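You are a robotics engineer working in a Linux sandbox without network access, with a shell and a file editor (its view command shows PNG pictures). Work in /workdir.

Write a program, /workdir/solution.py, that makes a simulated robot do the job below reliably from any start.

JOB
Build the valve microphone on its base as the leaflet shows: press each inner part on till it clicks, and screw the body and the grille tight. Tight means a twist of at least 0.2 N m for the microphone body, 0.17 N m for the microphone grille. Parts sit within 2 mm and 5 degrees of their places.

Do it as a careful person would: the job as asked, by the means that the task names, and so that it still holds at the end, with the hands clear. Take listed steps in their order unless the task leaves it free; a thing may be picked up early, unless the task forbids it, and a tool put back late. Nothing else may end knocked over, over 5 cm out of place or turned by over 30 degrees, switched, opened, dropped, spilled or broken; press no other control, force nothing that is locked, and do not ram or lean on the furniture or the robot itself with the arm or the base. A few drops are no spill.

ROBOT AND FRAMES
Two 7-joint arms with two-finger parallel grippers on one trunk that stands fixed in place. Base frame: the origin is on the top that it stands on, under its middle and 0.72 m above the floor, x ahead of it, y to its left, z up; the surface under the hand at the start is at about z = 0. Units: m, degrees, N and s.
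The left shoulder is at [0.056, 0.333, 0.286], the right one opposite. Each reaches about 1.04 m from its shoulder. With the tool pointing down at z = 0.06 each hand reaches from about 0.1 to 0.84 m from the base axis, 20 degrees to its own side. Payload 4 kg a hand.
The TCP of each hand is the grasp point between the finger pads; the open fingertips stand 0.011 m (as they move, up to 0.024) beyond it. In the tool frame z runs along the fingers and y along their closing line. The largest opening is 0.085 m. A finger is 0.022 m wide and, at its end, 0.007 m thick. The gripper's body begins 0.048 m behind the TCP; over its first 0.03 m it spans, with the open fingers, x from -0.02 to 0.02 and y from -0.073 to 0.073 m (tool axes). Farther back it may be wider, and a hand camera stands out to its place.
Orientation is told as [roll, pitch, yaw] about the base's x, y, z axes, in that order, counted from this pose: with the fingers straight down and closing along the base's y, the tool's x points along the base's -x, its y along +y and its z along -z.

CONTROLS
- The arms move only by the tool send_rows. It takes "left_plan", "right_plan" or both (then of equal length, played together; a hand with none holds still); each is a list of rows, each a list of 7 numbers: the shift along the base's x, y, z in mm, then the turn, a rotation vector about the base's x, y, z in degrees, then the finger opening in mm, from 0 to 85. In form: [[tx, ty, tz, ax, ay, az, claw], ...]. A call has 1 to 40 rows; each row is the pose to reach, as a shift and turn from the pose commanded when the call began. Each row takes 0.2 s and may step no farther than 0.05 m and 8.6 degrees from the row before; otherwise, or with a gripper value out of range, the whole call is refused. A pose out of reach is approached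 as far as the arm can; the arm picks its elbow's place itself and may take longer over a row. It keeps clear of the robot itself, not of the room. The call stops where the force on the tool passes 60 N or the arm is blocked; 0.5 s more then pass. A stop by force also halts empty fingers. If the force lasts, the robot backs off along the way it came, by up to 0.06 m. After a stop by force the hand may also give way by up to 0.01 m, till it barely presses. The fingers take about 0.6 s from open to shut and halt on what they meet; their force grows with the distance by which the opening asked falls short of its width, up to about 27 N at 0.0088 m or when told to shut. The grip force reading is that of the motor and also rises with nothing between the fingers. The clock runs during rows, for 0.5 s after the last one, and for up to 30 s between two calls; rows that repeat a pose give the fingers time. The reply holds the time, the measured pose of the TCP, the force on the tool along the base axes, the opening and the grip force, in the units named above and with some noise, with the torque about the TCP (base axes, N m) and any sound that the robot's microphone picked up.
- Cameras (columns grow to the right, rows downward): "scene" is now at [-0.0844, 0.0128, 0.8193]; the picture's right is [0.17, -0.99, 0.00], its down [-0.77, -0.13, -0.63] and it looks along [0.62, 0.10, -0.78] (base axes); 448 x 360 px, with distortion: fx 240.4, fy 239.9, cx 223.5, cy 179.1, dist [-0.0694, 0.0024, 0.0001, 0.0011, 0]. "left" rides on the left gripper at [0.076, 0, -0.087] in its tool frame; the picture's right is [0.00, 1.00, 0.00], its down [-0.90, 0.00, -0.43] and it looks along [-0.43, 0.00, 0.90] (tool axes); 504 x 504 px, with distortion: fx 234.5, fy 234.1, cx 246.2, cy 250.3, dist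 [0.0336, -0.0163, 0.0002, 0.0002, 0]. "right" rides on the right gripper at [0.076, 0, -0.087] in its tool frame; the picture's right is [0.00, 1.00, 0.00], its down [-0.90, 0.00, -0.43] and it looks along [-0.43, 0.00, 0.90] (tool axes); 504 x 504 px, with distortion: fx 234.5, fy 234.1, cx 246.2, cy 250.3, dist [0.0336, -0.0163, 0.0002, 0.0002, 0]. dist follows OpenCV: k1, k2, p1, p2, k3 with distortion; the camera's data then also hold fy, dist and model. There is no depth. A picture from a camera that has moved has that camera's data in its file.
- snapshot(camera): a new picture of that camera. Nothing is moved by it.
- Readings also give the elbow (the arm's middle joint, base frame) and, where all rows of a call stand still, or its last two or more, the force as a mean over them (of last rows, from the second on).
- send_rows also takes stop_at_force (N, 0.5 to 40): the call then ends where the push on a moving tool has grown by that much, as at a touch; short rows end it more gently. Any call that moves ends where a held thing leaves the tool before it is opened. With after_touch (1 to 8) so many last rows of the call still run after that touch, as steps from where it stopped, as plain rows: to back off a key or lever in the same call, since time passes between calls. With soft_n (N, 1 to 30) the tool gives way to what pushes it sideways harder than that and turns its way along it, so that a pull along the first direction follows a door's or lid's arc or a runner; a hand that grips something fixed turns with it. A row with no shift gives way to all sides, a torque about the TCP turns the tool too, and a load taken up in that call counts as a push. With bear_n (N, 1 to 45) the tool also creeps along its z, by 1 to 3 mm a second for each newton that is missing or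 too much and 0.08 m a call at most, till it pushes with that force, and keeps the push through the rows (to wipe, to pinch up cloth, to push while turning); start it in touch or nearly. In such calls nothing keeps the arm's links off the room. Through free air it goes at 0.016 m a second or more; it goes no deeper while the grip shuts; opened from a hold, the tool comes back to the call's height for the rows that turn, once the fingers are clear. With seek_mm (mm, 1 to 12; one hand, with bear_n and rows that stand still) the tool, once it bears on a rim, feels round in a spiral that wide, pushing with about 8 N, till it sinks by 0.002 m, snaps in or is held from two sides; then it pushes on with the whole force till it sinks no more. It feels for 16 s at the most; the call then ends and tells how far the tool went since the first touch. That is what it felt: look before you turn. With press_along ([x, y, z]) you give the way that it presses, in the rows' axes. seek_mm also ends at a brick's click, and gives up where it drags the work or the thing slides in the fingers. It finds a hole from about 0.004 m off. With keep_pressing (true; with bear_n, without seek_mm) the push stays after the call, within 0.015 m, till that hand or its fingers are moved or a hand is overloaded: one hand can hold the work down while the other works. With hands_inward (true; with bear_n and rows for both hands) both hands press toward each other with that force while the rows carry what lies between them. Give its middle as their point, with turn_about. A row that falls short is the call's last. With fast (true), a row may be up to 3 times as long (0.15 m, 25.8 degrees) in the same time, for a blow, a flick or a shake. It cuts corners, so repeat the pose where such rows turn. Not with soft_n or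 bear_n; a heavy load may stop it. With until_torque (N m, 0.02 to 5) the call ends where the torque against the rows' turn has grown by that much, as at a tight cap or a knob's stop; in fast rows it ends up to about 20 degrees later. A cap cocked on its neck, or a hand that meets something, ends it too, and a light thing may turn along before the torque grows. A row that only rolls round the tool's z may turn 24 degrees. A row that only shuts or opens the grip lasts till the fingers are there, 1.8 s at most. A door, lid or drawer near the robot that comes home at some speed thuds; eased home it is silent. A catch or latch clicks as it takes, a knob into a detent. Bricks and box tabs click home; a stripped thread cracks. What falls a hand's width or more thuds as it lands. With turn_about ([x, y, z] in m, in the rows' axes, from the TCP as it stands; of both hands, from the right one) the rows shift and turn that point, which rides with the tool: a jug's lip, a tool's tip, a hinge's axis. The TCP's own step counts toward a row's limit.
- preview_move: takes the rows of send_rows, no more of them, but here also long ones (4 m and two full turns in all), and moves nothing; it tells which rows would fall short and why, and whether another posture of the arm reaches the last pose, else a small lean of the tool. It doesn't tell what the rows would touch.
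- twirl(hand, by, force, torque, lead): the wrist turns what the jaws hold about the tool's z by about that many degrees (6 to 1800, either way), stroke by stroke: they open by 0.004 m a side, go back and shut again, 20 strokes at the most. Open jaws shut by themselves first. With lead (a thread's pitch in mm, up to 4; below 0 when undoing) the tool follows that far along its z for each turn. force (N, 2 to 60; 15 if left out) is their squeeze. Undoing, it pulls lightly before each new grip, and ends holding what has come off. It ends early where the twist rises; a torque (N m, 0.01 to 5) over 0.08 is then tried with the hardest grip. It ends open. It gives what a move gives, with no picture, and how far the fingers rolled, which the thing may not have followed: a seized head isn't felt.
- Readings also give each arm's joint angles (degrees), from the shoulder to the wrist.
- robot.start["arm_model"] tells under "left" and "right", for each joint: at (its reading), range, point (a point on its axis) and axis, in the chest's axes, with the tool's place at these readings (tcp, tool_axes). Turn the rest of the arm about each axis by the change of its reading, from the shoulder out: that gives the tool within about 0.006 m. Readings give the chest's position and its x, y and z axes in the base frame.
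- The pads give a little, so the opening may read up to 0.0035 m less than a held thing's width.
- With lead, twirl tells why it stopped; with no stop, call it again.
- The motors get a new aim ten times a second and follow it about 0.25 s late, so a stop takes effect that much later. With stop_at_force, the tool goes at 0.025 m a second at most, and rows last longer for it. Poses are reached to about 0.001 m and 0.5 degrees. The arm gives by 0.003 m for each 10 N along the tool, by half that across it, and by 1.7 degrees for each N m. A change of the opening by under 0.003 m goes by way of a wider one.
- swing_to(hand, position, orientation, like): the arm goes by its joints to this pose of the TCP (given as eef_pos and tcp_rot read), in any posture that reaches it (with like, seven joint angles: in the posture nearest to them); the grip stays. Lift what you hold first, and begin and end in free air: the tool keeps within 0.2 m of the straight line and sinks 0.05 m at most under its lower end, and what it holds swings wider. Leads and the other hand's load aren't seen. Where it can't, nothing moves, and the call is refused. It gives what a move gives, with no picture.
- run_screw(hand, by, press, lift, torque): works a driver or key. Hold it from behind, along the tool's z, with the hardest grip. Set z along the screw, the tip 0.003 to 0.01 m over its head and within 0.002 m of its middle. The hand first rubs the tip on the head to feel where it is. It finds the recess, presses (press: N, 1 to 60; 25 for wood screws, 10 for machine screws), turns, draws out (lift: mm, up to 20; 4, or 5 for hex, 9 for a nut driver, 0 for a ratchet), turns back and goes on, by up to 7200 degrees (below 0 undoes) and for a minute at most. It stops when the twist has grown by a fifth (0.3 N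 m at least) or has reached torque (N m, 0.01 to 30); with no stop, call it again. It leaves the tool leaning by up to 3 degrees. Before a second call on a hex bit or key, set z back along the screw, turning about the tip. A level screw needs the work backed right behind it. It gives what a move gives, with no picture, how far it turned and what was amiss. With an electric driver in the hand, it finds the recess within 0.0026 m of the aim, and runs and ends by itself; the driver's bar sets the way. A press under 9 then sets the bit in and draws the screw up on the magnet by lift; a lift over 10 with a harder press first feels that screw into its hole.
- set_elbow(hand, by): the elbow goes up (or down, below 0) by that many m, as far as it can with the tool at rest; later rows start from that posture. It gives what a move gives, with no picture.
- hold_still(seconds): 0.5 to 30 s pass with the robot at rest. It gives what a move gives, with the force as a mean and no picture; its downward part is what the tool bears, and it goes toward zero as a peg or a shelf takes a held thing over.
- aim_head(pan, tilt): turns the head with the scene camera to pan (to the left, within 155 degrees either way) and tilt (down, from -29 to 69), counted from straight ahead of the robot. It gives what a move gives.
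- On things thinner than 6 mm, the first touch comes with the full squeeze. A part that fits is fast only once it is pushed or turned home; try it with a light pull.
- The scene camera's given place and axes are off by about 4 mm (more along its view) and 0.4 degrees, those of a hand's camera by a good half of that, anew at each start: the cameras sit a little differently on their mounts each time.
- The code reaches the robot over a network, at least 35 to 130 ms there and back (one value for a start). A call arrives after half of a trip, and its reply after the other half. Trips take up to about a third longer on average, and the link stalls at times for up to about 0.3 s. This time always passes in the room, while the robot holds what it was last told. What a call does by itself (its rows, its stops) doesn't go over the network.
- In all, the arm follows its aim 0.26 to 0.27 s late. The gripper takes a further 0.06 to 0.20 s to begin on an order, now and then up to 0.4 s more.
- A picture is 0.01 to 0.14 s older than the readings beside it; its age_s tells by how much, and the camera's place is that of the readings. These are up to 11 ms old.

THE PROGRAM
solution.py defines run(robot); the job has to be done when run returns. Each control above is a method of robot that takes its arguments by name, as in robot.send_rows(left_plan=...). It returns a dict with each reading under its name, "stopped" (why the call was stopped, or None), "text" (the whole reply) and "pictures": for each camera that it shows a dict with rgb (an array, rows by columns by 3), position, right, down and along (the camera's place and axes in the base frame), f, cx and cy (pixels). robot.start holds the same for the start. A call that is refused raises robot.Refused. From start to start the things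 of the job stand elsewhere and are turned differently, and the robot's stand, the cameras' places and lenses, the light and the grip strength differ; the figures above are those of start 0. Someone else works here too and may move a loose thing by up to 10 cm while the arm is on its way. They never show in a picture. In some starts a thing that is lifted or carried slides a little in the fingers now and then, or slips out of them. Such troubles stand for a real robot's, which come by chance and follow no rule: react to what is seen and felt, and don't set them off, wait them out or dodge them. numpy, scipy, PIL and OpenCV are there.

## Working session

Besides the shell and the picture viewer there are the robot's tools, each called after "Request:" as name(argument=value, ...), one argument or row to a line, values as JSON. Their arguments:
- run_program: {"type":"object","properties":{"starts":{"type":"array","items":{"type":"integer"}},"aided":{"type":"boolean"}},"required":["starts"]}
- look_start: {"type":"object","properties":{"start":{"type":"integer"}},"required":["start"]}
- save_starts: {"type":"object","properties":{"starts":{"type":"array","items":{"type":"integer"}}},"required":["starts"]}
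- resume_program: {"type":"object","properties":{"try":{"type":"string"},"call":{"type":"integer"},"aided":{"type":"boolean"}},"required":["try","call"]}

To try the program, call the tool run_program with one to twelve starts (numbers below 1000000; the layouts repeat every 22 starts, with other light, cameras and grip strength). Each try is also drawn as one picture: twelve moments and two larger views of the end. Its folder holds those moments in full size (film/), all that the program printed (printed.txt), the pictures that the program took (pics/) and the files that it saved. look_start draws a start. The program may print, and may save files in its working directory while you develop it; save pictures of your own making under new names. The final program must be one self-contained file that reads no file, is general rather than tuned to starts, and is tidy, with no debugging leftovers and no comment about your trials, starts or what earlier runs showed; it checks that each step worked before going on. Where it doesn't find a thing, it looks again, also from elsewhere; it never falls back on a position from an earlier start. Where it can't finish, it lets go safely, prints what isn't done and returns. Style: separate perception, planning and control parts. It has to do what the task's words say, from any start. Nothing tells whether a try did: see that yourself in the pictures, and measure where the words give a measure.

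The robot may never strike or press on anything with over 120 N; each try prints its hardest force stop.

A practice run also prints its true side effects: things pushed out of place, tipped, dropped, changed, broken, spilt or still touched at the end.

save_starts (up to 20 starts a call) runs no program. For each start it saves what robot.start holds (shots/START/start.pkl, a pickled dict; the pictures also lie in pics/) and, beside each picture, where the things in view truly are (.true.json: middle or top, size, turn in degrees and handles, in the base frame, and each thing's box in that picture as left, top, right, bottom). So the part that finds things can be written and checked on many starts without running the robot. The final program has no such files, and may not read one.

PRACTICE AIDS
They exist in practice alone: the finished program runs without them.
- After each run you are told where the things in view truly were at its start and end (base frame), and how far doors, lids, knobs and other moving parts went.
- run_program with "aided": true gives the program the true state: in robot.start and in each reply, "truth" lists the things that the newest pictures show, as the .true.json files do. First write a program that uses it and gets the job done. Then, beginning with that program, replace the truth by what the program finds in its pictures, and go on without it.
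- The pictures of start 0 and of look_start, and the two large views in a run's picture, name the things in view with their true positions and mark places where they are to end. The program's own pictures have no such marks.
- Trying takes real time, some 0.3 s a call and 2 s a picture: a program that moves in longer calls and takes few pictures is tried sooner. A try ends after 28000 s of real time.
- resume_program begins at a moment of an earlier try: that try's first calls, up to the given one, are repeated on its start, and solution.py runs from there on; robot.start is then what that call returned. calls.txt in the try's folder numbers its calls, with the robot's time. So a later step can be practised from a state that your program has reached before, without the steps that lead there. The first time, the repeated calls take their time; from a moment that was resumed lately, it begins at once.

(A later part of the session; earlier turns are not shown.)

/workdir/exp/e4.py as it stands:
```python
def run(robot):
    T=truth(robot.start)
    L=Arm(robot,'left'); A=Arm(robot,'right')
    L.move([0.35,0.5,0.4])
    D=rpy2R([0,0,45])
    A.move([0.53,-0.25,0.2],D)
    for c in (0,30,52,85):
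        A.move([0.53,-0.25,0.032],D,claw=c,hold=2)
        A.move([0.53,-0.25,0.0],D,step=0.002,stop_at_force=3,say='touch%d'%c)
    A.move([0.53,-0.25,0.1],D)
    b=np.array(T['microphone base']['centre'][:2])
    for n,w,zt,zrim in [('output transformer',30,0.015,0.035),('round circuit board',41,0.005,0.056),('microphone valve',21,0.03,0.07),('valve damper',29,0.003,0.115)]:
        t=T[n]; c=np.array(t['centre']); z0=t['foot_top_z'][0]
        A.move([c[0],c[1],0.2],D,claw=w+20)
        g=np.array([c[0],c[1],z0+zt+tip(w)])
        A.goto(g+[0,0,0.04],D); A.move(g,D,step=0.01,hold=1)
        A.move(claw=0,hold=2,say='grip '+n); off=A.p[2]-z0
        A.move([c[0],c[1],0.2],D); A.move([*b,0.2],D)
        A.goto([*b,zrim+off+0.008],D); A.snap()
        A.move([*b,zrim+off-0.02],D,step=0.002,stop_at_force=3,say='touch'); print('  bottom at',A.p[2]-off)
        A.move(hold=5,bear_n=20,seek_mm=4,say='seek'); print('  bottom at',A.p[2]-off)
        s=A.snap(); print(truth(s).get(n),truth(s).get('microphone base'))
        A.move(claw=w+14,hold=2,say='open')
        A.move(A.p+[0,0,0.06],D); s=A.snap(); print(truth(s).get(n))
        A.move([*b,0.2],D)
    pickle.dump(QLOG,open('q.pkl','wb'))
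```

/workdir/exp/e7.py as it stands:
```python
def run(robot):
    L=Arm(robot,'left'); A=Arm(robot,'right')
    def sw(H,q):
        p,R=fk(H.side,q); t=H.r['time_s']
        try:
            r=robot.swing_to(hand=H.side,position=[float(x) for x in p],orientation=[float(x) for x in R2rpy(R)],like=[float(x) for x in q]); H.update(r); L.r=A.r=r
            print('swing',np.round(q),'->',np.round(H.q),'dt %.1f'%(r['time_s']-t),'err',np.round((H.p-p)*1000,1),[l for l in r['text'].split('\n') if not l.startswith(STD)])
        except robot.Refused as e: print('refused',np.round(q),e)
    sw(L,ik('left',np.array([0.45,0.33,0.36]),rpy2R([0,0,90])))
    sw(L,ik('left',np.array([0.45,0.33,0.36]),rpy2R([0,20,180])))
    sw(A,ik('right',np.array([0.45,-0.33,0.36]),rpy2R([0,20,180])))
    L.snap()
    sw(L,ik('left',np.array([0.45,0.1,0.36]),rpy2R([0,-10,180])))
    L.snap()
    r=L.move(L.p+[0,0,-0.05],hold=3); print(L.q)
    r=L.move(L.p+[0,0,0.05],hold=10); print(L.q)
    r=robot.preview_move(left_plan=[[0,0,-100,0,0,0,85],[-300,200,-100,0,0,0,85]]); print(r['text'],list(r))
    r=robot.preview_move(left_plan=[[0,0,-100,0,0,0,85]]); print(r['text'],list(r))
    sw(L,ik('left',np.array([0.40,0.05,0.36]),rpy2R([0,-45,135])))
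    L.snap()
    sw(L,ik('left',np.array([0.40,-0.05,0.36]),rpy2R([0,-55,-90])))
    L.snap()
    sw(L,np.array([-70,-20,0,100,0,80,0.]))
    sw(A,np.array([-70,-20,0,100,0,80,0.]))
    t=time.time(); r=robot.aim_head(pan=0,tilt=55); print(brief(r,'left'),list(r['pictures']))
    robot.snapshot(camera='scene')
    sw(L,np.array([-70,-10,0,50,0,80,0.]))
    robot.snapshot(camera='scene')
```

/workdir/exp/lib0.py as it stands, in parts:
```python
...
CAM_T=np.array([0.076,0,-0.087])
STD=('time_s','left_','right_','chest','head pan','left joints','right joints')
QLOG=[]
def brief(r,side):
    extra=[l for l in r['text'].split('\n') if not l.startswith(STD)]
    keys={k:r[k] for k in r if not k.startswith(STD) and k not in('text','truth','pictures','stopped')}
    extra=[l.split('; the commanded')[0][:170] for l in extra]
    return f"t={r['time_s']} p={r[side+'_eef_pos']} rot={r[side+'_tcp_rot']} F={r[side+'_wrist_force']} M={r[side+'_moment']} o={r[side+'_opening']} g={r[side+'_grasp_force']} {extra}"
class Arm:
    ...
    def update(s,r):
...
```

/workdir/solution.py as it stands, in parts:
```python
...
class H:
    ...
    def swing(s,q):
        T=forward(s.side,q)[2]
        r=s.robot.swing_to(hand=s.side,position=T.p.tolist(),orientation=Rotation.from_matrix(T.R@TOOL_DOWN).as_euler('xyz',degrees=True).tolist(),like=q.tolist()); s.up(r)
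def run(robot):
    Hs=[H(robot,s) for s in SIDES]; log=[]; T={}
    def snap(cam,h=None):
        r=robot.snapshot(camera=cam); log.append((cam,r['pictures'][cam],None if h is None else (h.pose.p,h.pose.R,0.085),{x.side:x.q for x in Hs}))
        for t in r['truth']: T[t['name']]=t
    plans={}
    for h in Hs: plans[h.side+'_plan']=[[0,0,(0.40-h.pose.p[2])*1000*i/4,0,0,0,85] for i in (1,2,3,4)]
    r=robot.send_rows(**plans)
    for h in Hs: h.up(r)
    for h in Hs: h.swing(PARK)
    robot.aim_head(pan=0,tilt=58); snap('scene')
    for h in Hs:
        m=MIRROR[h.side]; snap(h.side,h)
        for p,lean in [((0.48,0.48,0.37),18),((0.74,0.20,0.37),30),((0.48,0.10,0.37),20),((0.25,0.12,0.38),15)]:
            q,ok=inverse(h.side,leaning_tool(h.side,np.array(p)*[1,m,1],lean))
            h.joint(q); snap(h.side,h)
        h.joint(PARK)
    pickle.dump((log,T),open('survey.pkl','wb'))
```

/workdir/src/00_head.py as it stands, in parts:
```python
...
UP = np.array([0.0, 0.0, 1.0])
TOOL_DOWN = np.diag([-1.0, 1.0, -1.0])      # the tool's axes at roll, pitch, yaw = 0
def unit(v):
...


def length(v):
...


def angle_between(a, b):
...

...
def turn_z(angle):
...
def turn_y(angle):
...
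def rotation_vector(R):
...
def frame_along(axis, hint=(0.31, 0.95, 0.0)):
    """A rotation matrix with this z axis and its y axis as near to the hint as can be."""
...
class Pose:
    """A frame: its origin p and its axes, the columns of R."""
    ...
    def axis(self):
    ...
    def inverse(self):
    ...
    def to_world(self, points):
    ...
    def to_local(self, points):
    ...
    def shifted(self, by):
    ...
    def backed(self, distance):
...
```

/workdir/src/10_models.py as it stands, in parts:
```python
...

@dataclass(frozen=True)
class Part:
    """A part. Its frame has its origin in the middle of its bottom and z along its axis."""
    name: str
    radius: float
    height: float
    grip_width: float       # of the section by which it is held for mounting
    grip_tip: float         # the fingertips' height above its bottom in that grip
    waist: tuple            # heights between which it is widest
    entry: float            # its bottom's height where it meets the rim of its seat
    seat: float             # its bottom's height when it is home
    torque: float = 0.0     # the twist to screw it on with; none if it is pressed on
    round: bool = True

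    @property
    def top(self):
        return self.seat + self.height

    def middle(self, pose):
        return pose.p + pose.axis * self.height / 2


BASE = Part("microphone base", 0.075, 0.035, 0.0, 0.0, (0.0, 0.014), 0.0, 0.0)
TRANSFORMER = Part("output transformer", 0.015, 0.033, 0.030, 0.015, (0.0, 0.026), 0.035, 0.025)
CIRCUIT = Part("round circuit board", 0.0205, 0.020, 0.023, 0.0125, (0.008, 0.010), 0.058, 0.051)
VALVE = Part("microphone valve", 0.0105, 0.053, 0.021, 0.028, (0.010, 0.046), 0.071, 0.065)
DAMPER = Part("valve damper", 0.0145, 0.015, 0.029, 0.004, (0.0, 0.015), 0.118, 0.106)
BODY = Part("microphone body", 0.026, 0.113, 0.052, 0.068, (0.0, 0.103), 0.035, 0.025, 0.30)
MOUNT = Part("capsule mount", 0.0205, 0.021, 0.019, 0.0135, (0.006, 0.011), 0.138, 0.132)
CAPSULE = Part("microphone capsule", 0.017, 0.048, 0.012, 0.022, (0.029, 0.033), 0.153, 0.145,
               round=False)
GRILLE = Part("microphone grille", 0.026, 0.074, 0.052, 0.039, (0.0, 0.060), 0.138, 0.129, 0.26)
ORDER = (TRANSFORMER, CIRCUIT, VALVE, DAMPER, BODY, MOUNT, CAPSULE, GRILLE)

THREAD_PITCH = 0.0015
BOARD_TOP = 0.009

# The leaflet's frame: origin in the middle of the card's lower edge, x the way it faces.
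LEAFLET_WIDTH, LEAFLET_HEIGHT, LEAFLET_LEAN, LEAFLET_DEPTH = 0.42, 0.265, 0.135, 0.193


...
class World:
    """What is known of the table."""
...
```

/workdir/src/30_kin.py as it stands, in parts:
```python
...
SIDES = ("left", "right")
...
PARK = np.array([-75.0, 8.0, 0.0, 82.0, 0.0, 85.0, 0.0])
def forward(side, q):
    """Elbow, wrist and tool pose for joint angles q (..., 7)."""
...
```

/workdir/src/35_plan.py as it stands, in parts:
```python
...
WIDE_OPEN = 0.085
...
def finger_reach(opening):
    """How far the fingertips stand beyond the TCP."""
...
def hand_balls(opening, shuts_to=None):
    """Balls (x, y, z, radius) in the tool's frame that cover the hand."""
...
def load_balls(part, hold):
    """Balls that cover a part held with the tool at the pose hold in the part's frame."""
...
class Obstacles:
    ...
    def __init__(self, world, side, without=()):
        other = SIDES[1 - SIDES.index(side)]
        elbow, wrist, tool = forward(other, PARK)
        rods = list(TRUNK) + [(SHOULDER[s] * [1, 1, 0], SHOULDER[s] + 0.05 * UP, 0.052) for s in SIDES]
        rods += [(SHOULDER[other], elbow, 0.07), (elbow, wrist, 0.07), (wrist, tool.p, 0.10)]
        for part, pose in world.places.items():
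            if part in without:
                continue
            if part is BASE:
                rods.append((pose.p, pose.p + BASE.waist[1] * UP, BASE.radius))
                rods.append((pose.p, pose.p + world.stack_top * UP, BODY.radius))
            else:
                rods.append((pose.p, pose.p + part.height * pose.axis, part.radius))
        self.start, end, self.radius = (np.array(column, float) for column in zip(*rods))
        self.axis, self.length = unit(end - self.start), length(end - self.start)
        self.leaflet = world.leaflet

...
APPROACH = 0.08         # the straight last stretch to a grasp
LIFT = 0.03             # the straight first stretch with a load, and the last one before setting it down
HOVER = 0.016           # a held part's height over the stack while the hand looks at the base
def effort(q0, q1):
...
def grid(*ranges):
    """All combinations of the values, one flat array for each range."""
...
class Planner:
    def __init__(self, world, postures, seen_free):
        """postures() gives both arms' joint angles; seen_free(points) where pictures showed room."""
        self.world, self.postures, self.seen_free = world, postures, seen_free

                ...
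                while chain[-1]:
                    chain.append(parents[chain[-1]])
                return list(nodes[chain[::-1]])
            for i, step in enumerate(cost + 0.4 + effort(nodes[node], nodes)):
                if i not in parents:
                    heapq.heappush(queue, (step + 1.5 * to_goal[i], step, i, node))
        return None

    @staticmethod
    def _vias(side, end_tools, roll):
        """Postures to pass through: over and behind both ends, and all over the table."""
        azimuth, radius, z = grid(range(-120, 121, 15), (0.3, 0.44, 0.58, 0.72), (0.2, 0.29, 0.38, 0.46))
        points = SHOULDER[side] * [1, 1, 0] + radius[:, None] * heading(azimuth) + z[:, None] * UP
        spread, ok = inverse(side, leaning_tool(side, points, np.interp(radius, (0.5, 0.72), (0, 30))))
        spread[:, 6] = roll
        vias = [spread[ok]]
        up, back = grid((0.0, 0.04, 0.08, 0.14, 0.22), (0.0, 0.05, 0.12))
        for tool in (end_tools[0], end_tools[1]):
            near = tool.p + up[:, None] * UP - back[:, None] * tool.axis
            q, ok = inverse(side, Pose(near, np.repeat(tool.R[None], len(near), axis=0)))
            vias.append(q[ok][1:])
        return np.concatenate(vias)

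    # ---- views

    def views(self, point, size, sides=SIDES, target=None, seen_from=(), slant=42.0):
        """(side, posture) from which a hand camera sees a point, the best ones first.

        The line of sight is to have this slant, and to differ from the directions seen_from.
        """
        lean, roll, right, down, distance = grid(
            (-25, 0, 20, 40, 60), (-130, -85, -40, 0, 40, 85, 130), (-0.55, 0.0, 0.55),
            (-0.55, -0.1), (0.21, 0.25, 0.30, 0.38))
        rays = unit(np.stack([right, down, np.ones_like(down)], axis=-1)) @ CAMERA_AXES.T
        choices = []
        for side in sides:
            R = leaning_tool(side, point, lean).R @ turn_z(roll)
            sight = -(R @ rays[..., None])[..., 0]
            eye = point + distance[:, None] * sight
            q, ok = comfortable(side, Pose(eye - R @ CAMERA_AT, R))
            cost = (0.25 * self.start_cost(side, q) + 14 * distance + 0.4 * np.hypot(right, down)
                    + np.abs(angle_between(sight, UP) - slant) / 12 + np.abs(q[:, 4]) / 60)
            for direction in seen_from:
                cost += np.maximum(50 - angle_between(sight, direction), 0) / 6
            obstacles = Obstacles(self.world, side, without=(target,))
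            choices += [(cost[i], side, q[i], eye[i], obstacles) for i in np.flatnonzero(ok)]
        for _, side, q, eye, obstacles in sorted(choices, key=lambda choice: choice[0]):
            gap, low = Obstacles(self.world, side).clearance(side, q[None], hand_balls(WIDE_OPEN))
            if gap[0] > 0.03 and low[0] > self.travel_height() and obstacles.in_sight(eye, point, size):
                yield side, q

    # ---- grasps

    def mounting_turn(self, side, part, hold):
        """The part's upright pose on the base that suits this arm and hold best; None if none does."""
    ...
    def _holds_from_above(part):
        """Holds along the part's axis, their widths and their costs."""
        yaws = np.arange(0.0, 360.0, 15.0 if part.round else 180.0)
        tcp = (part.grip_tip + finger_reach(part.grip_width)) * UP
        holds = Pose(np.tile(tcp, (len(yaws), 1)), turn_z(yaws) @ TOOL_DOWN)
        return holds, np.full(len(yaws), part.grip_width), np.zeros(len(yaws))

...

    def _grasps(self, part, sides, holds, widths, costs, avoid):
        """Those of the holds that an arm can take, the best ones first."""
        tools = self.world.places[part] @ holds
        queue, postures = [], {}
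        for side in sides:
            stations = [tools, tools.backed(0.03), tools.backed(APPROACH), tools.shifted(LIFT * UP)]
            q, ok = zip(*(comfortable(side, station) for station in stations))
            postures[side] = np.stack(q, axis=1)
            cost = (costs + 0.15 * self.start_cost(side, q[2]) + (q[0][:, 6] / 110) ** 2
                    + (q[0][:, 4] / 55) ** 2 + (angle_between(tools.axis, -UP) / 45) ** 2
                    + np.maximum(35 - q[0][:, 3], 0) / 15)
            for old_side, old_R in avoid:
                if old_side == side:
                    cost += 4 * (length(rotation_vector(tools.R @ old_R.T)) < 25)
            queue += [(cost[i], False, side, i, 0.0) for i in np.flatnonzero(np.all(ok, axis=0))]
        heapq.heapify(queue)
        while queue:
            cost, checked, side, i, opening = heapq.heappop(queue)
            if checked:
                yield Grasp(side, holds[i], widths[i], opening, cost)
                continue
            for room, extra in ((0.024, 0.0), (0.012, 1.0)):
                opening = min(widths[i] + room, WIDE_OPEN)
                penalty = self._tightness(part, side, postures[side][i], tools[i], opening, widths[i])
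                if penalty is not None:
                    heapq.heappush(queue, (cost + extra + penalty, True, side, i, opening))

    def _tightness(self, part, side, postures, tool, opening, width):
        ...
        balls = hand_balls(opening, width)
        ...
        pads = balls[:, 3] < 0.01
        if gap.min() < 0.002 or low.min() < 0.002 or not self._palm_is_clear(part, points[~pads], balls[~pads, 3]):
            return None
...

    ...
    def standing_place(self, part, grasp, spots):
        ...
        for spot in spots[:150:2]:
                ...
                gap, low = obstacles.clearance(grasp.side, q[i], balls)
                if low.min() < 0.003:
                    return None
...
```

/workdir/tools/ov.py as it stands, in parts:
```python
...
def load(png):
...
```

```bash
cd /workdir; cat > src/40_control.py <<'E'


# =====================================================================================
# Control: the arms
# =====================================================================================

ROW_SHIFT, ROW_TURN = 0.04, 7.0     # the longest row in free air
SQUEEZE = 0.010                     # the opening asked falls short of a part's width by this


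class Mishap(Exception):
    """A step did not go as planned. It may be tried again."""


class Rig:
    """The robot, its latest readings and all that it has heard."""

    def __init__(self, robot):
        self.robot, self.readings, self.sounds = robot, robot.start, []

    def call(self, control, **arguments):
        try:
            reply = getattr(self.robot, control)(**arguments)
        except self.robot.Refused as refusal:
            raise Mishap(f"{control} was refused: {refusal}") from None
        self.readings = reply
        self.sounds += [line for line in reply["text"].splitlines() if line.startswith("heard")]
        return reply

    def picture(self, camera):
        return self.robot.snapshot(camera=camera)["pictures"][camera]

    def heard(self, sound, since):
        return any(sound in line for line in self.sounds[since:])


def straight(start, goal, step=ROW_SHIFT):
    """Poses, one a row, along the straight line from start to goal."""
    spin = rotation_vector(goal.R @ start.R.T)
    count = int(max(length(goal.p - start.p) / step, length(spin) / ROW_TURN)) + 1
    share = np.linspace(0.0, 1.0, count + 1)[1:, None]
    return Pose(start.p + share * (goal.p - start.p),
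                Rotation.from_rotvec(share * spin, degrees=True).as_matrix() @ start.R)


def along_postures(side, path):
    """Poses, one a row, along a path of postures. Each of its stretches eases in and out."""
    rows = []
    for a, b in zip(path, path[1:]):
        fine = np.linspace(a, b, 100)
        tools = forward(side, fine)[2]
        spins = length(rotation_vector(tools.R[1:] @ np.swapaxes(tools.R[:-1], 1, 2)))
        steps = np.maximum(length(np.diff(tools.p, axis=0)) / ROW_SHIFT, spins / ROW_TURN)
        done = np.r_[0.0, np.cumsum(steps + 1e-9)]
        pace = np.r_[0.3, 0.7, np.ones(max(int(np.ceil(done[-1])) - 2, 0)), 0.7, 0.3]
        shares = np.interp(np.cumsum(pace) / pace.sum() * done[-1], done, np.linspace(0.0, 1.0, 100))
        rows.append(a + shares[:, None] * (b - a))
    return forward(side, np.concatenate(rows))[2]


class Arm:
    def __init__(self, rig, side):
        self.rig, self.side = rig, side
        self.claw = WIDE_OPEN       # the opening asked
        self.part = None            # what it holds, and how
        self.grasp = None

    def reading(self, name):
        return np.array(self.rig.readings[f"{self.side}_{name}"], float)

    @property
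    def pose(self):
        turned = Rotation.from_euler("xyz", self.reading("tcp_rot"), degrees=True).as_matrix()
        return Pose(self.reading("eef_pos"), turned @ TOOL_DOWN)

    @property
    def opening(self):
        return float(self.reading("opening"))

    @property
    def posture(self):
        return inverse(self.side, self.pose)[0]

    @property
    def load_pose(self):
        return self.pose @ self.grasp.hold.inverse()

    def balls(self):
        hand = hand_balls(max(self.opening, self.claw))
        return hand if self.part is None else np.concatenate([hand, load_balls(self.part, self.grasp.hold)])

    # ---- moves

    def send(self, rows, **options):
        """Plays rows of shift (m) and turn; tells why the call stopped, if it did."""
        plan = [[*map(float, row[:3] * 1000), *map(float, row[3:]), self.claw * 1000] for row in rows]
        stopped = self.rig.call("send_rows", **{f"{self.side}_plan": plan}, **options)["stopped"]
        if self.part is not None and self.opening < self.grasp.width - 0.006:
            part, self.part = self.part, None
            raise Mishap(f"the {part.name} slipped out of the fingers")
        return stopped

    def stay(self, rows, **options):
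        return self.send(np.zeros((rows, 6)), **options)

    def follow(self, poses, rest=1, **options):
        """Goes through the poses in as few calls as can be; tells why it stopped, if it did."""
        first = 0
        while first < len(poses.p):
            here, ahead = self.pose, poses[first:first + 40 - rest]
            rows = np.c_[ahead.p - here.p, rotation_vector(ahead.R @ here.R.T)]
            rows = rows[:np.argmax(np.r_[length(rows[:, 3:]), 180.0] > 150.0)]
            if not len(rows) or length(rows[0, :3]) > 0.049 or length(rows[0, 3:]) > 8.5:
                return "the hand fell short of its way"
            first += len(rows)
            stopped = self.send(np.concatenate([rows] + [rows[-1:]] * rest), **options)
            if stopped:
                return stopped
        return None

    def move_to(self, goal, step=ROW_SHIFT):
        stopped = self.follow(straight(self.pose, goal, step))
        if stopped:
            raise Mishap(f"the {self.side} arm was stopped: {stopped}")

    def feel_to(self, goal, step=0.002, force=3.0):
        """Goes to a pose slowly; True if it touched something on the way."""
        for _ in range(4):
            if not self.follow(straight(self.pose, goal, step), stop_at_force=force):
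                return False
            self.stay(2)
            if length(self.reading("wrist_force")) > 0.6 * force:
                break
        return True

    def align(self, goal, point=np.zeros(3), tolerance=0.0004):
        """Corrects the pose till a point of the tool's frame is where the goal puts it."""
        for _ in range(5):
            here = self.pose
            miss = (goal.p + goal.R @ point - here.p - here.R @ point) * [1.0, 1.0, 0.4]
            if length(miss) < tolerance and length(rotation_vector(goal.R @ here.R.T)) < 0.6:
                return
            self.move_to(goal, 0.01)

    def travel(self, path):
        """Follows a path of postures, and keeps the elbow up as the path supposes."""
        stopped = self.follow(along_postures(self.side, path))
        if stopped:
            raise Mishap(f"the {self.side} arm was stopped: {stopped}")
        if abs(self.reading("joint angles")[2]) > 20:
            self.rig.call("set_elbow", hand=self.side, by=0.2)

    def swing(self, posture):
        tool = forward(self.side, posture)[2]
        orientation = Rotation.from_matrix(tool.R @ TOOL_DOWN).as_euler("xyz", degrees=True)
        self.rig.call("swing_to", hand=self.side, position=tool.p.tolist(),
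                      orientation=orientation.tolist(), like=posture.tolist())

    # ---- the fingers

    def set_opening(self, width):
        self.claw = float(np.clip(width, 0.0, WIDE_OPEN))
        self.stay(3)

    def grip(self, part, grasp):
        """Shuts the fingers; True if something as wide as the part is between them."""
        self.set_opening(grasp.width - SQUEEZE)
        if -0.004 < self.opening - grasp.width < 0.003:
            self.part, self.grasp = part, grasp
        return self.part is not None

    def release(self, width):
        self.part = None
        self.set_opening(width)
E
cat > src/50_job.py <<'E'


# =====================================================================================
# Control: the job
# =====================================================================================

class Job:
    def __init__(self, robot):
        self.rig, self.world = Rig(robot), World()
        self.arms = {side: Arm(self.rig, side) for side in SIDES}
        self.sight = Sight(self.world)
        self.planner = Planner(self.world, lambda: {side: arm.posture for side, arm in self.arms.items()},
                               self.sight.seen_free)

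    # ---- getting about

    def go(self, arm, posture):
        """Parks the other arm and brings this one to a posture."""
        for other in self.arms.values():
            if other is not arm and effort(other.posture, PARK) > 0.3:
                self.travel(other, PARK)
        self.travel(arm, posture)

    def travel(self, arm, posture):
        goal = forward(arm.side, posture)[2]
        for _ in range(3):
            path = self.planner.path(arm.side, arm.posture, posture, arm.balls(), arm.part)
            if path is None:
                raise Mishap(f"the {arm.side} arm has no free way")
            arm.travel(path)
            if length(arm.pose.p - goal.p) < 0.008 and length(rotation_vector(arm.pose.R @ goal.R.T)) < 3:
                return
        raise Mishap(f"the {arm.side} arm falls short of its goal")

    def clear_view(self):
        """Lifts both hands above the leaflet's height and swings them out to the sides."""
        for arm in self.arms.values():
            arm.move_to(arm.pose.shifted(max(0.40 - arm.pose.p[2], 0.0) * UP))
        for arm in self.arms.values():
            arm.swing(PARK)

    # ---- taking and setting down

    def take(self, part, grasp):
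        """Grips a part and lifts it. False if a last look shows it elsewhere than planned."""
        arm, planned = self.arms[grasp.side], self.world.places[part]
        arm.claw = grasp.opening
        self.go(arm, inverse(arm.side, (planned @ grasp.hold).backed(APPROACH))[0])
        if not self.measure(part, arm):
            return False
        pose = self.world.places[part]
        if length(part.middle(pose) - part.middle(planned)) > 0.006 or angle_between(pose.axis, planned.axis) > 12:
            return False
        if part.round:
            pose = Pose(pose.p, frame_along(pose.axis, planned.R[:, 1]))
        tool = pose @ grasp.hold
        arm.move_to(tool.backed(part_clearing(part, grasp)))
        arm.align(tool.backed(part_clearing(part, grasp)))
        if arm.feel_to(tool, 0.004):
            arm.move_to(tool.backed(APPROACH))
            raise Mishap(f"the fingers met something on their way to the {part.name}")
        arm.align(tool, tolerance=0.0006)
        if not arm.grip(part, grasp):
            arm.release(grasp.opening)
            arm.move_to(tool.backed(APPROACH))
            raise Mishap(f"the fingers did not close on the {part.name}")
        miss = arm.pose.to_local(tool.p) * [1.0, 0.0, 1.0]
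        grasp.hold = grasp.hold.shifted(-grasp.hold.R @ miss)
        arm.move_to(arm.pose.shifted(LIFT * UP), 0.012)
        return True

    def set_down(self, arm, stand):
        """Stands the held part on the table and draws the hand back."""
        part, grasp = arm.part, arm.grasp
        tool = stand @ grasp.hold
        self.go(arm, inverse(arm.side, tool.shifted(LIFT * UP))[0])
        arm.move_to(tool.shifted(0.014 * UP))
        if not arm.feel_to(tool.shifted(-0.008 * UP), 0.0015, 2.0):
            arm.move_to(tool.shifted(LIFT * UP))
            raise Mishap(f"the {part.name} did not touch the table")
        arm.release(grasp.opening)
        self.world.places[part] = stand
        self.sight.forget(part)
        arm.move_to(arm.pose.backed(APPROACH), 0.02)

    def fetch(self, part):
        """Gives the arm that holds the part ready for mounting."""
        for _ in range(8):
            self.examine(part)
            grasp = self.planner.grasp(part, self.failed_grasps)
            if grasp is None:
                raise Mishap(f"no hand can take the {part.name}")
            if self.take(part, grasp):
                if grasp.spot is None:
                    return self.arms[grasp.side]
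                self.set_down(self.arms[grasp.side], grasp.spot)
        raise Mishap(f"the {part.name} could not be taken from above")

    # ---- mounting

    def hover(self, arm):
        """Holds the part over the stack; gives the tool's pose for the part's bottom at height 0."""
        for _ in range(4):
            seat = self.planner.mounting_turn(arm.side, arm.part, arm.grasp.hold)
            if seat is None:
                raise Mishap(f"the {arm.side} hand can't reach the base")
            before = self.world.places[BASE].p
            tool = Pose(before, seat.R) @ arm.grasp.hold
            self.go(arm, inverse(arm.side, tool.shifted((self.world.stack_top + HOVER) * UP))[0])
            self.measure_base(arm)
            moved = self.world.places[BASE].p - before
            if length(moved) < 0.008:
                return tool.shifted(moved)
        raise Mishap("the base is not where it was seen")

    def lower(self, arm, tool):
        """Lowers the held part along the base's axis till it touches."""
        part = arm.part
        bottom = arm.grasp.hold.inverse().p
        start, end = self.world.stack_top + HOVER, part.entry + 0.009
        for height in np.linspace(start, end, 2 + int((start - end) / 0.035)):
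            if arm.load_pose.p[2] - height > 0.004 and arm.feel_to(tool.shifted(height * UP), 0.005):
                return
            arm.align(tool.shifted(height * UP), bottom)
        arm.feel_to(arm.pose.shifted((part.seat - 0.006 - arm.load_pose.p[2]) * UP))

    def press(self, arm, tool):
        """Presses the held part on; True once it has clicked."""
        since = len(self.rig.sounds)
        for spiral in (4, 7):
            self.lower(arm, tool)
            if not self.rig.heard("snap", since):
                arm.stay(6, bear_n=18, seek_mm=spiral)
            if self.rig.heard("snap", since):
                return True
            arm.move_to(arm.pose.shifted((self.world.stack_top + HOVER - arm.load_pose.p[2]) * UP), 0.01)
        return False

    def screw(self, arm, tool):
        """Screws the held part on; True once it has taken its twist."""
        part = arm.part
        self.lower(arm, tool)
        arm.stay(3, bear_n=6)
        arm.part = None
        for _ in range(8):
            reply = self.rig.call("twirl", hand=arm.side, by=720, force=20, torque=part.torque,
                                  lead=THREAD_PITCH * 1000)
            arm.claw = arm.opening
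            if "rose to the torque" in reply["text"]:
                return True
            self.measure_base(arm)
            arm.align(Pose(self.world.places[BASE].p + arm.pose.p[2] * UP, frame_along(-UP, arm.pose.R[:, 1])))
        return False

    def feel_top(self, arm, part):
        """The height of the stack's top, felt with the fingertips."""
        opening = 0.034 if part is BODY else 0.0
        over = Pose(self.world.places[BASE].p + (part.top + finger_reach(opening)) * UP,
                    frame_along(-UP, arm.pose.R[:, 1]))
        arm.set_opening(opening)
        arm.align(over.shifted(0.016 * UP), tolerance=0.0008)
        arm.feel_to(over.shifted(-0.005 * UP))
        height = arm.pose.p[2] - finger_reach(opening)
        arm.move_to(over.shifted(0.03 * UP))
        return height

    def install(self, part):
        arm = self.fetch(part)
        tool = self.hover(arm)
        done = self.screw(arm, tool) if part.torque else self.press(arm, tool)
        bottom = arm.load_pose.p[2]
        if not done:
            raise Mishap(f"the {part.name} did not go home")
        arm.release(part.grip_width + 0.016)
        arm.move_to(arm.pose.shifted((part.top + 0.045 - arm.pose.p[2]) * UP), 0.02)
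        self.world.mounted.append(part)
        del self.world.places[part]
        height = self.feel_top(arm, part)
        print(part.name, "bottom %.4f top %.4f" % (bottom - part.seat, height - part.top))


def part_clearing(part, grasp):
    """How far the tool has to be drawn back from a grasp for the fingertips to be past the part."""
    return min(finger_reach(grasp.width) - load_balls(part, grasp.hold)[:, 2].min() + 0.004, APPROACH)
E
cat > exp/logproxy.py <<'E'


# ---------------------------------------------------------------- development logging
import pickle as _pickle, time as _time, traceback as _tb
class Proxy:
    def __init__(s, robot):
        s._r = robot; s.start = robot.start; s.Refused = robot.Refused; s.f = open('log.txt', 'w'); s.n = 0
        s.last = robot.start; s.shots = []; s.T = {}; s.note_truth(robot.start)
    def note_truth(s, r):
        for t in r.get('truth', []) or []: s.T[t['name']] = t
    def say(s, *a):
        s.f.write('# ' + ' '.join(str(x) for x in a) + '\n'); s.f.flush()
    def __getattr__(s, name):
        def call(**kw):
            r = getattr(s._r, name)(**kw); s.n += 1
            if name == 'snapshot':
                s.note_truth(r); cam = kw['camera']
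                s.shots.append(dict(call=s.n, camera=cam, meta={k: v for k, v in r['pictures'][cam].items() if k != 'rgb'}, truth=r.get('truth'), all_truth=dict(s.T), tag=getattr(s, 'tag', None),
                                    readings={k: v for k, v in s.last.items() if k.startswith(('left_', 'right_', 'time'))}))
                s.f.write(f'{s.n} snapshot {cam} {getattr(s, "tag", "")}\n'); s.f.flush(); return r
            if name == 'preview_move': return r
            s.last = r
            side = kw.get('hand') or ('left' if 'left_plan' in kw else 'right'); plan = kw.get(side + '_plan')
            opt = {k: v for k, v in kw.items() if not k.endswith('_plan') and k not in ('hand', 'like', 'orientation', 'position')}
            extra = [l.split('; the commanded')[0][:200] for l in r['text'].split('\n') if not l.startswith(('time_s', 'left_', 'right_', 'chest', 'head pan', 'left joints', 'right joints'))]
            s.f.write(f"{s.n} t={r['time_s']} {name if name != 'send_rows' else ''} {side[0]} {'' if plan is None else str(len(plan)) + 'x' + str([round(v, 1) for v in plan[-1]]).replace(' ', '')} {opt or ''} p={r[side + '_eef_pos']} r={r[side + '_tcp_rot']} F={r[side + '_wrist_force']} M={r[side + '_moment']} o={r[side + '_opening']} q={[round(v) for v in r[side + '_joint angles']]} {extra or ''}\n".replace(', ', ','))
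            s.f.flush(); return r
        return call
    def close(s):
        _pickle.dump(s.shots, open('shots.pkl', 'wb')); s.say('cpu', round(_time.process_time(), 1))
E
cat > exp/truthjob.py <<'E'
ALL = (BASE,) + ORDER
def true_pose(part, t):
    c = np.array(t['centre'], float)
    if t['tilt'] < 3:
        return Pose(np.r_[c[:2], 0.009 if t['foot_top_z'][0] > 0.005 else 0.0], turn_z(float(t['yaw'])))
    R = turn_z(float(t['yaw'])) @ turn_y(float(t['tilt']))
    return Pose(c - R[:, 2] * part.height / 2, R)
class Sight:
    def __init__(s, world): s.world = world
    def seen_free(s, points): return np.ones(points.shape[:-1], bool)
    def forget(s, part): pass
class TruthJob(Job):
    failed_grasps = ()
    def snap(s, cam, tag):
        s.rig.robot.tag = tag; pic = s.rig.picture(cam); T = s.rig.robot.T
        for part in ALL:
            if part.name in T and part not in s.world.mounted: s.world.places[part] = true_pose(part, T[part.name])
        t = T['microphone leaflet']; R = turn_z(t['yaw'] - 90.0)
        s.world.leaflet = Pose(np.r_[t['centre'][:2], 0] + R[:, 0] * LEAFLET_DEPTH / 2, R)
        return np.array(pic['position'])
    def look(s, part, **kw):
        pt = part.middle(s.world.places[part])
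        side, q = next(s.planner.views(pt, part.radius, target=part, **kw))
        s.arms[side].claw = WIDE_OPEN; s.go(s.arms[side], q)
        return side, unit(s.snap(side, 'look ' + part.name) - pt)
    def examine(s, part): s.look(part)
    def measure(s, part, arm): s.snap(arm.side, 'pre ' + part.name); return True
    def measure_base(s, arm): s.snap(arm.side, 'base')
def run(robot):
    robot = Proxy(robot); job = TruthJob(robot)
    try:
        job.clear_view(); job.rig.call('aim_head', pan=0, tilt=60); job.snap('scene', 'scene')
        robot.say('known', [p.name for p in job.world.places])
        side, d = job.look(BASE, slant=25); ds = [d]
        for i in range(2): ds.append(job.look(BASE, sides=(side,), seen_from=ds, slant=30)[1])
        for part in ORDER:
            if part in job.world.places and job.world.places[part].tilt > 3:
                ds = []
                for i in range(3): ds.append(job.look(part, seen_from=ds, slant=(42, 42, 20)[i])[1])
        for part in ORDER:
            robot.say(part.name, robot.T.get(part.name))
            if part not in job.world.places or job.world.places[part].tilt > 3: break
            job.install(part)
        for part in job.world.loose:
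            if part in job.world.places and job.world.places[part].tilt < 3:
                ds = []
                for i in range(2): ds.append(job.look(part, seen_from=ds, slant=(42, 20)[i])[1])
        for arm in job.arms.values(): job.travel(arm, PARK)
        job.snap('scene', 'end')
    except Exception as e:
        robot.say(_tb.format_exc()); print('FAILED', repr(e))
    robot.close()
E
cat > tools/build_truth.sh <<'E'
cd /workdir; cat src/00_head.py src/10_models.py src/30_kin.py src/35_plan.py src/40_control.py src/50_job.py exp/logproxy.py exp/truthjob.py > solution.py
E
sh tools/build_truth.sh; cat > exp/plantest.py <<'E'
import sys,time,json,glob,pickle
sys.path.insert(0,'/workdir')
from solution import *
def layout(L):
    T={}
    for f in glob.glob(f'shots/{L}/pics/*.true.json')+glob.glob(f'shots/{L+22}/pics/*.true.json'):
        for t in json.load(open(f))['things']: T[t['name']]=t
    for f in glob.glob(f'runs/010_start{44+L}/survey.pkl'): T.update(pickle.load(open(f,'rb'))[1])
    return T
for L in map(int,sys.argv[1:]):
    T=layout(L); w=World()
    for part in ALL:
        if part.name in T: w.places[part]=true_pose(part,T[part.name])
    t=T['microphone leaflet']; R=turn_z(t['yaw']-90.0); w.leaflet=Pose(np.r_[t['centre'][:2],0]+R[:,0]*LEAFLET_DEPTH/2,R)
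    Q={s:PARK.copy() for s in SIDES}; pl=Planner(w,lambda:Q,lambda p:np.ones(p.shape[:-1],bool)); out=[]; t0=time.time()
    def go(side,q,balls,held=None):
        n=''
        for o in SIDES:
            if o!=side and effort(Q[o],PARK)>.3:
                p=pl.path(o,Q[o],PARK,hand_balls(.085)); Q[o]=PARK.copy(); n+='P' if p else 'P!!'
        p=pl.path(side,Q[side],q,balls,held); Q[side]=q
        return n+('!!' if p is None else str(len(p)-2))
    for part in ORDER:
        if part not in w.places: out.append(part.name[-6:]+' unknown'); w.mounted.append(part); continue
        s=part.name[-6:]+f' t{w.places[part].tilt:.0f}'
        for k in range(3):
            v=next(pl.views(part.middle(w.places[part]),part.radius,target=part),None)
            s+=' v'+('!!' if v is None else v[0][0]+go(*v,hand_balls(.085)))
            g=pl.grasp(part)
            if g is None: s+=' NOGRASP!!'; break
            tool=w.places[part]@g.hold
            s+=f' g{g.side[0]}'+go(g.side,inverse(g.side,tool.backed(APPROACH))[0],hand_balls(g.opening))+f'(c{g.cost:.1f}'+(f' b{angle_between(g.hold.axis,-UP):.0f} T{angle_between(tool.axis,-UP):.0f}' if g.spot else '')+')'
            Q[g.side]=inverse(g.side,tool.shifted(LIFT*UP))[0]; balls=np.concatenate([hand_balls(g.width),load_balls(part,g.hold)])
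            if g.spot is None:
                seat=pl.mounting_turn(g.side,part,g.hold); tl=(seat@g.hold).shifted((w.stack_top+HOVER-part.seat)*UP)
                s+=' m'+go(g.side,inverse(g.side,tl)[0],balls,part); break
            s+=' s'+go(g.side,inverse(g.side,(g.spot@g.hold).shifted(LIFT*UP))[0],balls,part); w.places[part]=g.spot; Q[g.side]=inverse(g.side,(g.spot@g.hold).backed(APPROACH))[0]
        w.mounted.append(part); del w.places[part]; out.append(s)
    print(L,f'{time.time()-t0:.0f}s',' | '.join(o for o in out if '!' in o or ' s' in o or 'unkn' in o))
E
OMP_NUM_THREADS=1 python exp/plantest.py $(seq 0 21)
```

```text
0 5s former t0 vl0 gl1(c3.0 b15 T15) s1 vl1 gl2(c0.9) m1 |  board t0 vl1 NOGRASP!! |  valve t0 vl0 gl0(c7.1 b60 T60) s2 vl1 gl1(c0.9) m1
1 4s  valve t0 vl2 gl1(c1.9 b15 T15) s1 vl1 gl1(c0.9) m1 | damper t0 vl1 NOGRASP!! | grille t0 vl1 gl0(c2.1 b30 T30) s2 vl0 gl0(c0.3) m1
2 4s damper t19 vr1 gr1(c1.4 b0 T19) s1 vr1 gr1(c0.5) m1 | grille t0 vr1 gr1(c1.4 b15 T15) s1 vr0 gr0(c0.2) m1
3 18s former t90 vl0 gl0(c5.4 b60 T30) s3 vl0 grP1(c2.3) m2 |  board t0 vr1 glP0(c2.1 b0 T0) s1 vl1 grP1(c2.2) m1 |  valve t0 vr1 gr1(c1.8 b15 T15) s1 vr1 gr1(c0.9) m1 | damper t0 vr1 NOGRASP!! |  mount t0 vr1 NOGRASP!! | apsule t0 vr0 gr0(c5.2 b45 T45) s1 vr0 glP1(c2.4) m1
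4 3s former t22 vr0 gr0(c0.7 b0 T22) s2 vr1 gr1(c0.5) m1 |  board t35 vr1 gr0(c0.8 b0 T35) s2 vr1 gr1(c0.4) m2
5 3s e body t0 vr1 gr1(c3.9 b45 T45) s1 vr0 glP0(c2.1) m1 |  mount t18 vl0 NOGRASP!!
6 3s apsule t0 vl1 gl1(c2.1 b30 T30) s2 vl0 gl1(c1.0) m2
7 5s  valve t0 vl1 gl0(c2.0 b30 T30) s2 vl0 gl1(c0.4) m2 | e body t90 vl1 gl1(c4.3 b60 T30) s3 vl1 gl0(c0.4) m1
8 7s former t0 vl0 gl1(c3.0 b15 T15) s1 vl1 gl1(c0.9) m1 |  board t0 vl1 NOGRASP!! | damper t0 vl1 NOGRASP!!
9 8s  valve t90 vl1 NOGRASP!! | damper t0 vl0 NOGRASP!!
10 6s  valve t0 vl1 gl1(c2.8 b30 T30) s2 vl1 gl1(c0.9) m1 | damper t0 vl1 NOGRASP!! | apsule t0 vl1 grP1(c3.4 b0 T0) s1 vr0 glP0(c2.8) m2 | grille t0 vl1 gl0(c1.4 b15 T15) s2 vl0 gl0(c0.3) m1
11 3s 
12 6s former t0 vl0 gl0(c4.0 b30 T30) s2 vl0 grP1(c2.5) m1 |  board t3 vr2 NOGRASP!!
13 4s  mount t19 vl0 gl2(c1.3 b0 T19) s1 vl0 gl0(c0.1) m1 | grille t0 vl1 gl0(c1.6 b15 T15) s1 vl0 gl0(c0.2) m1
14 4s former t0 vl0 gl0(c4.5 b45 T45) s2 vl0 gl2(c0.9) m1 |  board t0 vl1 NOGRASP!!
15 5s former t0 vl0 grP1(c2.4 b0 T0) s1 vr1 glP1(c2.5) m1 | e body t0 vl1 gl1(c2.7 b15 T15) s2 vl1 gl0(c0.4) m1 |  mount t0 vl1 NOGRASP!!
16 4s former t90 vr0 glP1(c10.7 b70 T20) s2 vl1 gl2(c0.9) m2
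17 8s former t0 vl0 gl1(c3.7 b30 T30) s2 vl1 gl2(c0.9) m1 | damper t0 vl1 NOGRASP!! | e body t90 vl0 gl1(c5.2 b70 T20) s2 vl1 gl1(c0.9) m1 |  mount t31 vl0 NOGRASP!!
18 72s  board t0 vl2 NOGRASP!! | e body t0 vl!! gl1(c3.1 b30 T30) s!! vl0 grP1(c2.8) m1 |  mount t17 vr0 gr1(c0.9 b0 T17) s1 vr0 gr1(c0.3) m1
19 3s damper t30 vr1 gr0(c1.2 b0 T30) s1 vr1 gr1(c0.4) m2 | e body t0 vr1 glP1(c5.0 b30 T30) s2 vl1 gl1(c0.6) m1 |  mount t31 vl0 NOGRASP!! | grille t0 vl1 gl1(c1.5 b15 T15) s1 vl0 gl0(c0.2) m1
20 6s former t20 vl1 gl1(c3.1 b15 T5) s1 vl1 gl1(c0.9) m1 |  board t0 vl1 NOGRASP!! | damper t0 vl1 NOGRASP!! | e body t90 vl1 grP1(c9.4 b90 T0) s2 vr2 glP0(c2.1) m1
21 2s  mount t26 vr0 glP1(c2.5 b0 T26) s1 vl0 gl1(c0.4) m1
```

```bash
cd /workdir; python - <<'E'
s=open('src/10_models.py').read()
a=s.index('@dataclass(frozen=True)\nclass Part'); b=s.index('ORDER = (')
s=s[:a]+'''@dataclass(frozen=True)
class Section:
    """A stretch of a part's axis by which it can be held."""
    width: float
    low: float
    high: float
    floor: float = -1.0     # the pads have to stay above this, where the part is wider below
    yaws: tuple = tuple(range(0, 360, 15))


@dataclass(frozen=True)
class Part:
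    """A part. Its frame has its origin in the middle of its bottom and z along its axis."""
    name: str
    radius: float
    height: float
    entry: float = 0.0      # its bottom's height where it meets the rim of its seat
    seat: float = 0.0       # its bottom's height when it is home
    grip_tip: float = 0.0   # the fingertips' height above its bottom while it is mounted
    sections: tuple = ()    # the first one is held while it is mounted
    torque: float = 0.0     # the twist to screw it on with; none if it is pressed on
    round: bool = True

    @property
    def top(self):
        return self.seat + self.height

    @property
    def grip_width(self):
        return self.sections[0].width

    def middle(self, pose):
        return pose.p + pose.axis * self.height / 2


BASE = Part("microphone base", 0.075, 0.035)
BASE_PLATE = 0.014
TRANSFORMER = Part("output transformer", 0.015, 0.033, 0.035, 0.025, 0.0135,
                   (Section(0.030, 0.0, 0.026),))
CIRCUIT = Part("round circuit board", 0.0205, 0.020, 0.058, 0.051, 0.0125,
               (Section(0.023, 0.010, 0.020, 0.0115), Section(0.041, 0.008, 0.010)))
VALVE = Part("microphone valve", 0.0105, 0.053, 0.071, 0.065, 0.028, (Section(0.021, 0.009, 0.047),))
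DAMPER = Part("valve damper", 0.0145, 0.015, 0.118, 0.106, 0.004, (Section(0.029, 0.0, 0.015),))
BODY = Part("microphone body", 0.026, 0.113, 0.035, 0.025, 0.068, (Section(0.052, 0.0, 0.103),), 0.30)
MOUNT = Part("capsule mount", 0.0205, 0.021, 0.138, 0.132, 0.0135,
             (Section(0.019, 0.012, 0.021, 0.013), Section(0.041, 0.007, 0.011)))
CAPSULE = Part("microphone capsule", 0.017, 0.048, 0.153, 0.145, 0.022,
               (Section(0.012, 0.018, 0.044, yaws=(0, 180)), Section(0.034, 0.029, 0.033, yaws=(90, 270))),
               round=False)
GRILLE = Part("microphone grille", 0.026, 0.074, 0.138, 0.129, 0.039, (Section(0.052, 0.0, 0.060),), 0.26)
'''+s[b:]
open('src/10_models.py','w').write(s)
s=open('src/35_plan.py').read()
s=s.replace('BASE.waist[1] * UP','BASE_PLATE * UP')
s=s.replace('''        yaws = np.arange(0.0, 360.0, 15.0 if part.round else 180.0)
''','''        yaws = np.array(part.sections[0].yaws, float)
''')
a=s.index('    @staticmethod\n    def _holds_from_aside'); b=s.index('    def _grasps(')
s=s[:a]+'''    @staticmethod
    def _holds_from_aside(part, pose):
        """Holds with the fingers at any slant to the part's axis, their widths and their costs.

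        Each one puts a point of the pads (across, depth) on the axis at some height.
        """
        up = pose.R[2]
        level = np.degrees(np.arctan2(up[1], up[0])) if part.round else 0.0
        found = []
        for section in part.sections:
            span = section.high - section.low
            heights = section.low + span * np.array([0.35, 0.5, 0.65, 0.85] if span > 0.005 else [0.5])
            slant, height, across, depth = grid((0, 15, -15, 30, -30, 45, -45, 60, -60, 70, -70, 90, -90),
                                                heights, (-0.006, 0.0, 0.006), (0.0045, 0.008, 0.013, 0.02))
            R, reach = turn_y(slant) @ TOOL_DOWN, finger_reach(section.width)
            holds = Pose(height[:, None] * UP - (reach - depth)[:, None] * R[..., 2] - across[:, None] * R[..., 0], R)
            line = np.linspace(section.low, section.high, 40)
            x, _, z = np.moveaxis(holds.inverse().to_world(line[:, None] * UP), -1, 0)
            on_pad = (np.abs(x) < 0.0095) & (z < reach - 0.0015) & (z > reach - 0.035)
            contact = span * on_pad.mean(axis=1)
            middle = (on_pad @ line) / np.maximum(on_pad.sum(axis=1), 1)
            corners = np.array([[-0.011, 0.0, reach], [0.011, 0.0, reach]])
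            lowest = holds.to_world(corners)[..., 2].min(axis=1)
            cost = (1.0 + (slant / 45) ** 2 + 2.5 * np.maximum(1 - contact / 0.018, 0) + 40 * np.abs(across)
                    + 30 * np.abs(middle - part.height / 2) + 300 * np.maximum(0.004 - lowest, 0))
            good = np.flatnonzero((contact >= min(0.004, 0.9 * span)) & (lowest >= max(section.floor, 0.002)))
            yaw, index = grid(level + np.array(section.yaws), good)
            index = index.astype(int)
            holds = Pose(np.zeros(3), turn_z(yaw)) @ holds[index]
            clear = (pose @ holds).to_world(corners)[..., 2].min(axis=1)
            cost = cost[index] + 12 * np.abs(holds.R[..., 1] @ up) + 300 * np.maximum(0.004 - clear, 0)
            keep = clear > 0.002
            found.append((holds.p[keep], holds.R[keep], np.full(keep.sum(), section.width), cost[keep]))
        p, R, widths, costs = (np.concatenate(column) for column in zip(*found))
        return Pose(p, R), widths, costs

'''+s[b:]
s=s.replace("if low.min() < 0.003:","if low.min() < 0.0015:").replace("gap.min() < 0.002 or low.min() < 0.002 or","gap.min() < 0.002 or low.min() < 0.0015 or")
open('src/35_plan.py','w').write(s)
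E
sh tools/build_truth.sh; OMP_NUM_THREADS=1 python exp/plantest.py $(seq 0 17) 19 20 21
```

```text
0 3s former t0 vl0 gl1(c2.3 b15 T15) s1 vl1 gl2(c0.9) m1 |  board t0 vl1 gl1(c4.3 b15 T15) s1 vl1 gl1(c0.9) m1 |  valve t0 vl1 gl0(c6.2 b60 T60) s2 vl1 gl1(c0.9) m1
1 3s  valve t0 vl2 gl1(c2.0 b15 T15) s1 vl1 gl1(c0.9) m1 | damper t0 vl1 gl0(c5.6 b45 T45) s2 vl0 gl2(c0.9) m1 | grille t0 vl1 gl0(c2.1 b30 T30) s2 vl0 gl0(c0.3) m1
2 2s damper t19 vr1 gr1(c1.4 b0 T19) s1 vr1 gr1(c0.5) m1 | grille t0 vr1 gr0(c1.4 b15 T15) s1 vr0 gr0(c0.2) m1
3 9s former t90 vl0 gl0(c4.3 b60 T30) s3 vl0 grP1(c2.3) m2 |  board t0 vr1 glP0(c2.1 b0 T0) s1 vl1 grP1(c2.2) m1 |  valve t0 vr1 gr1(c1.8 b15 T15) s1 vr1 gr1(c0.9) m1 | damper t0 vr1 gr1(c4.1 b15 T15) s1 vr1 gr1(c0.2) m1 |  mount t0 vr1 gr0(c6.5 b45 T45) s2 vr0 glP1(c2.5) m1 | apsule t0 vl0 gl1(c4.5 b15 T15) s1 vl0 gl1(c0.5) m1
4 3s former t22 vr0 gr0(c0.7 b0 T22) s2 vr1 gr1(c0.5) m1 |  board t35 vr1 gr0(c0.8 b0 T35) s2 vr1 gr1(c0.4) m2
5 3s e body t0 vr1 gr1(c3.7 b45 T45) s1 vr1 glP0(c2.1) m1 |  mount t18 vl0 gl1(c4.6 b30 T12) s1 vl1 gl1(c0.9) m1
6 3s apsule t0 vl1 grP1(c3.2 b0 T0) s1 vr0 glP0(c3.0) m2
7 4s  valve t0 vl1 gl0(c2.0 b30 T30) s2 vl0 gl1(c0.4) m2 | e body t90 vl1 gl1(c4.4 b60 T30) s3 vl1 gl0(c0.4) m1
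8 3s former t0 vl0 gl1(c2.2 b15 T15) s1 vl1 gl1(c0.9) m1 |  board t0 vl1 gl1(c4.3 b15 T15) s1 vl1 gl2(c0.9) m1 | damper t0 vl1 gl0(c4.2 b30 T30) s1 vl0 gl1(c0.9) m1
9 4s  valve t90 vl1 grP2(c8.2 b60 T30) s2 vr1 glP1(c2.5) m2 | damper t0 vl1 gl1(c3.7 b15 T15) s1 vl1 gl1(c0.9) m1
10 4s  valve t0 vl1 gl1(c2.7 b30 T30) s2 vl1 gl1(c0.9) m1 | damper t0 vl1 gl0(c5.6 b30 T30) s1 vl1 gl1(c0.9) m1 | apsule t0 vl1 grP1(c3.4 b0 T0) s1 vr0 glP0(c2.8) m2 | grille t0 vl1 gl0(c1.4 b15 T15) s2 vl0 gl0(c0.3) m1
11 2s 
12 3s former t0 vl0 gl0(c3.3 b30 T30) s2 vl0 grP1(c2.5) m1 |  board t3 vr2 gr1(c4.4 b15 T14) s1 vr1 gr2(c0.9) m2
13 2s  mount t19 vl0 gl2(c1.3 b0 T19) s1 vl0 gl0(c0.1) m1 | grille t0 vl1 gl0(c1.6 b15 T15) s1 vl0 gl0(c0.2) m1
14 2s former t0 vl0 gl0(c3.6 b45 T45) s2 vl0 gl2(c0.9) m1 |  board t0 vl1 gl1(c4.3 b15 T15) s1 vl1 gl2(c0.9) m1
15 3s former t0 vl0 gl0(c1.8 b15 T15) s2 vl1 gl1(c0.5) m1 | e body t0 vl1 gl1(c2.0 b15 T15) s2 vl1 gl0(c0.4) m1 |  mount t0 vl1 grP0(c5.3 b0 T0) s2 vr0 glP1(c2.4) m1
16 3s former t90 vr0 glP1(c9.1 b70 T20) s2 vl1 gl1(c1.6) m1
17 4s former t0 vl0 gl1(c3.0 b30 T30) s2 vl1 gl2(c0.9) m1 | damper t0 vl1 gl1(c3.7 b15 T15) s1 vl1 gl2(c0.9) m1 | e body t90 vl1 gl1(c5.4 b70 T20) s2 vl1 gl1(c0.9) m1 |  mount t31 vl0 grP1(c8.6 b45 T14) s2 vr0 glP0(c2.7) m1
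19 3s damper t30 vr1 gr0(c1.2 b0 T30) s1 vr1 gr1(c0.4) m2 | e body t0 vr1 glP1(c4.1 b30 T30) s1 vl1 gl1(c0.6) m1 |  mount t31 vl0 gl1(c4.5 b30 T1) s1 vl1 gl1(c0.9) m1 | grille t0 vl1 gl0(c1.5 b15 T15) s1 vl0 gl0(c0.2) m1
20 4s former t20 vl1 gl1(c2.3 b15 T5) s1 vl1 gl1(c0.9) m1 |  board t0 vl1 gl0(c6.0 b30 T30) s1 vl1 gl2(c0.9) m1 | damper t0 vl1 gl1(c3.6 b15 T15) s1 vl1 gl2(c0.9) m1 | e body t90 vl1 grP1(c8.1 b90 T0) s2 vr2 glP0(c2.1) m1
21 2s  mount t26 vr0 glP1(c2.5 b0 T26) s1 vl0 gl1(c0.4) m1
```

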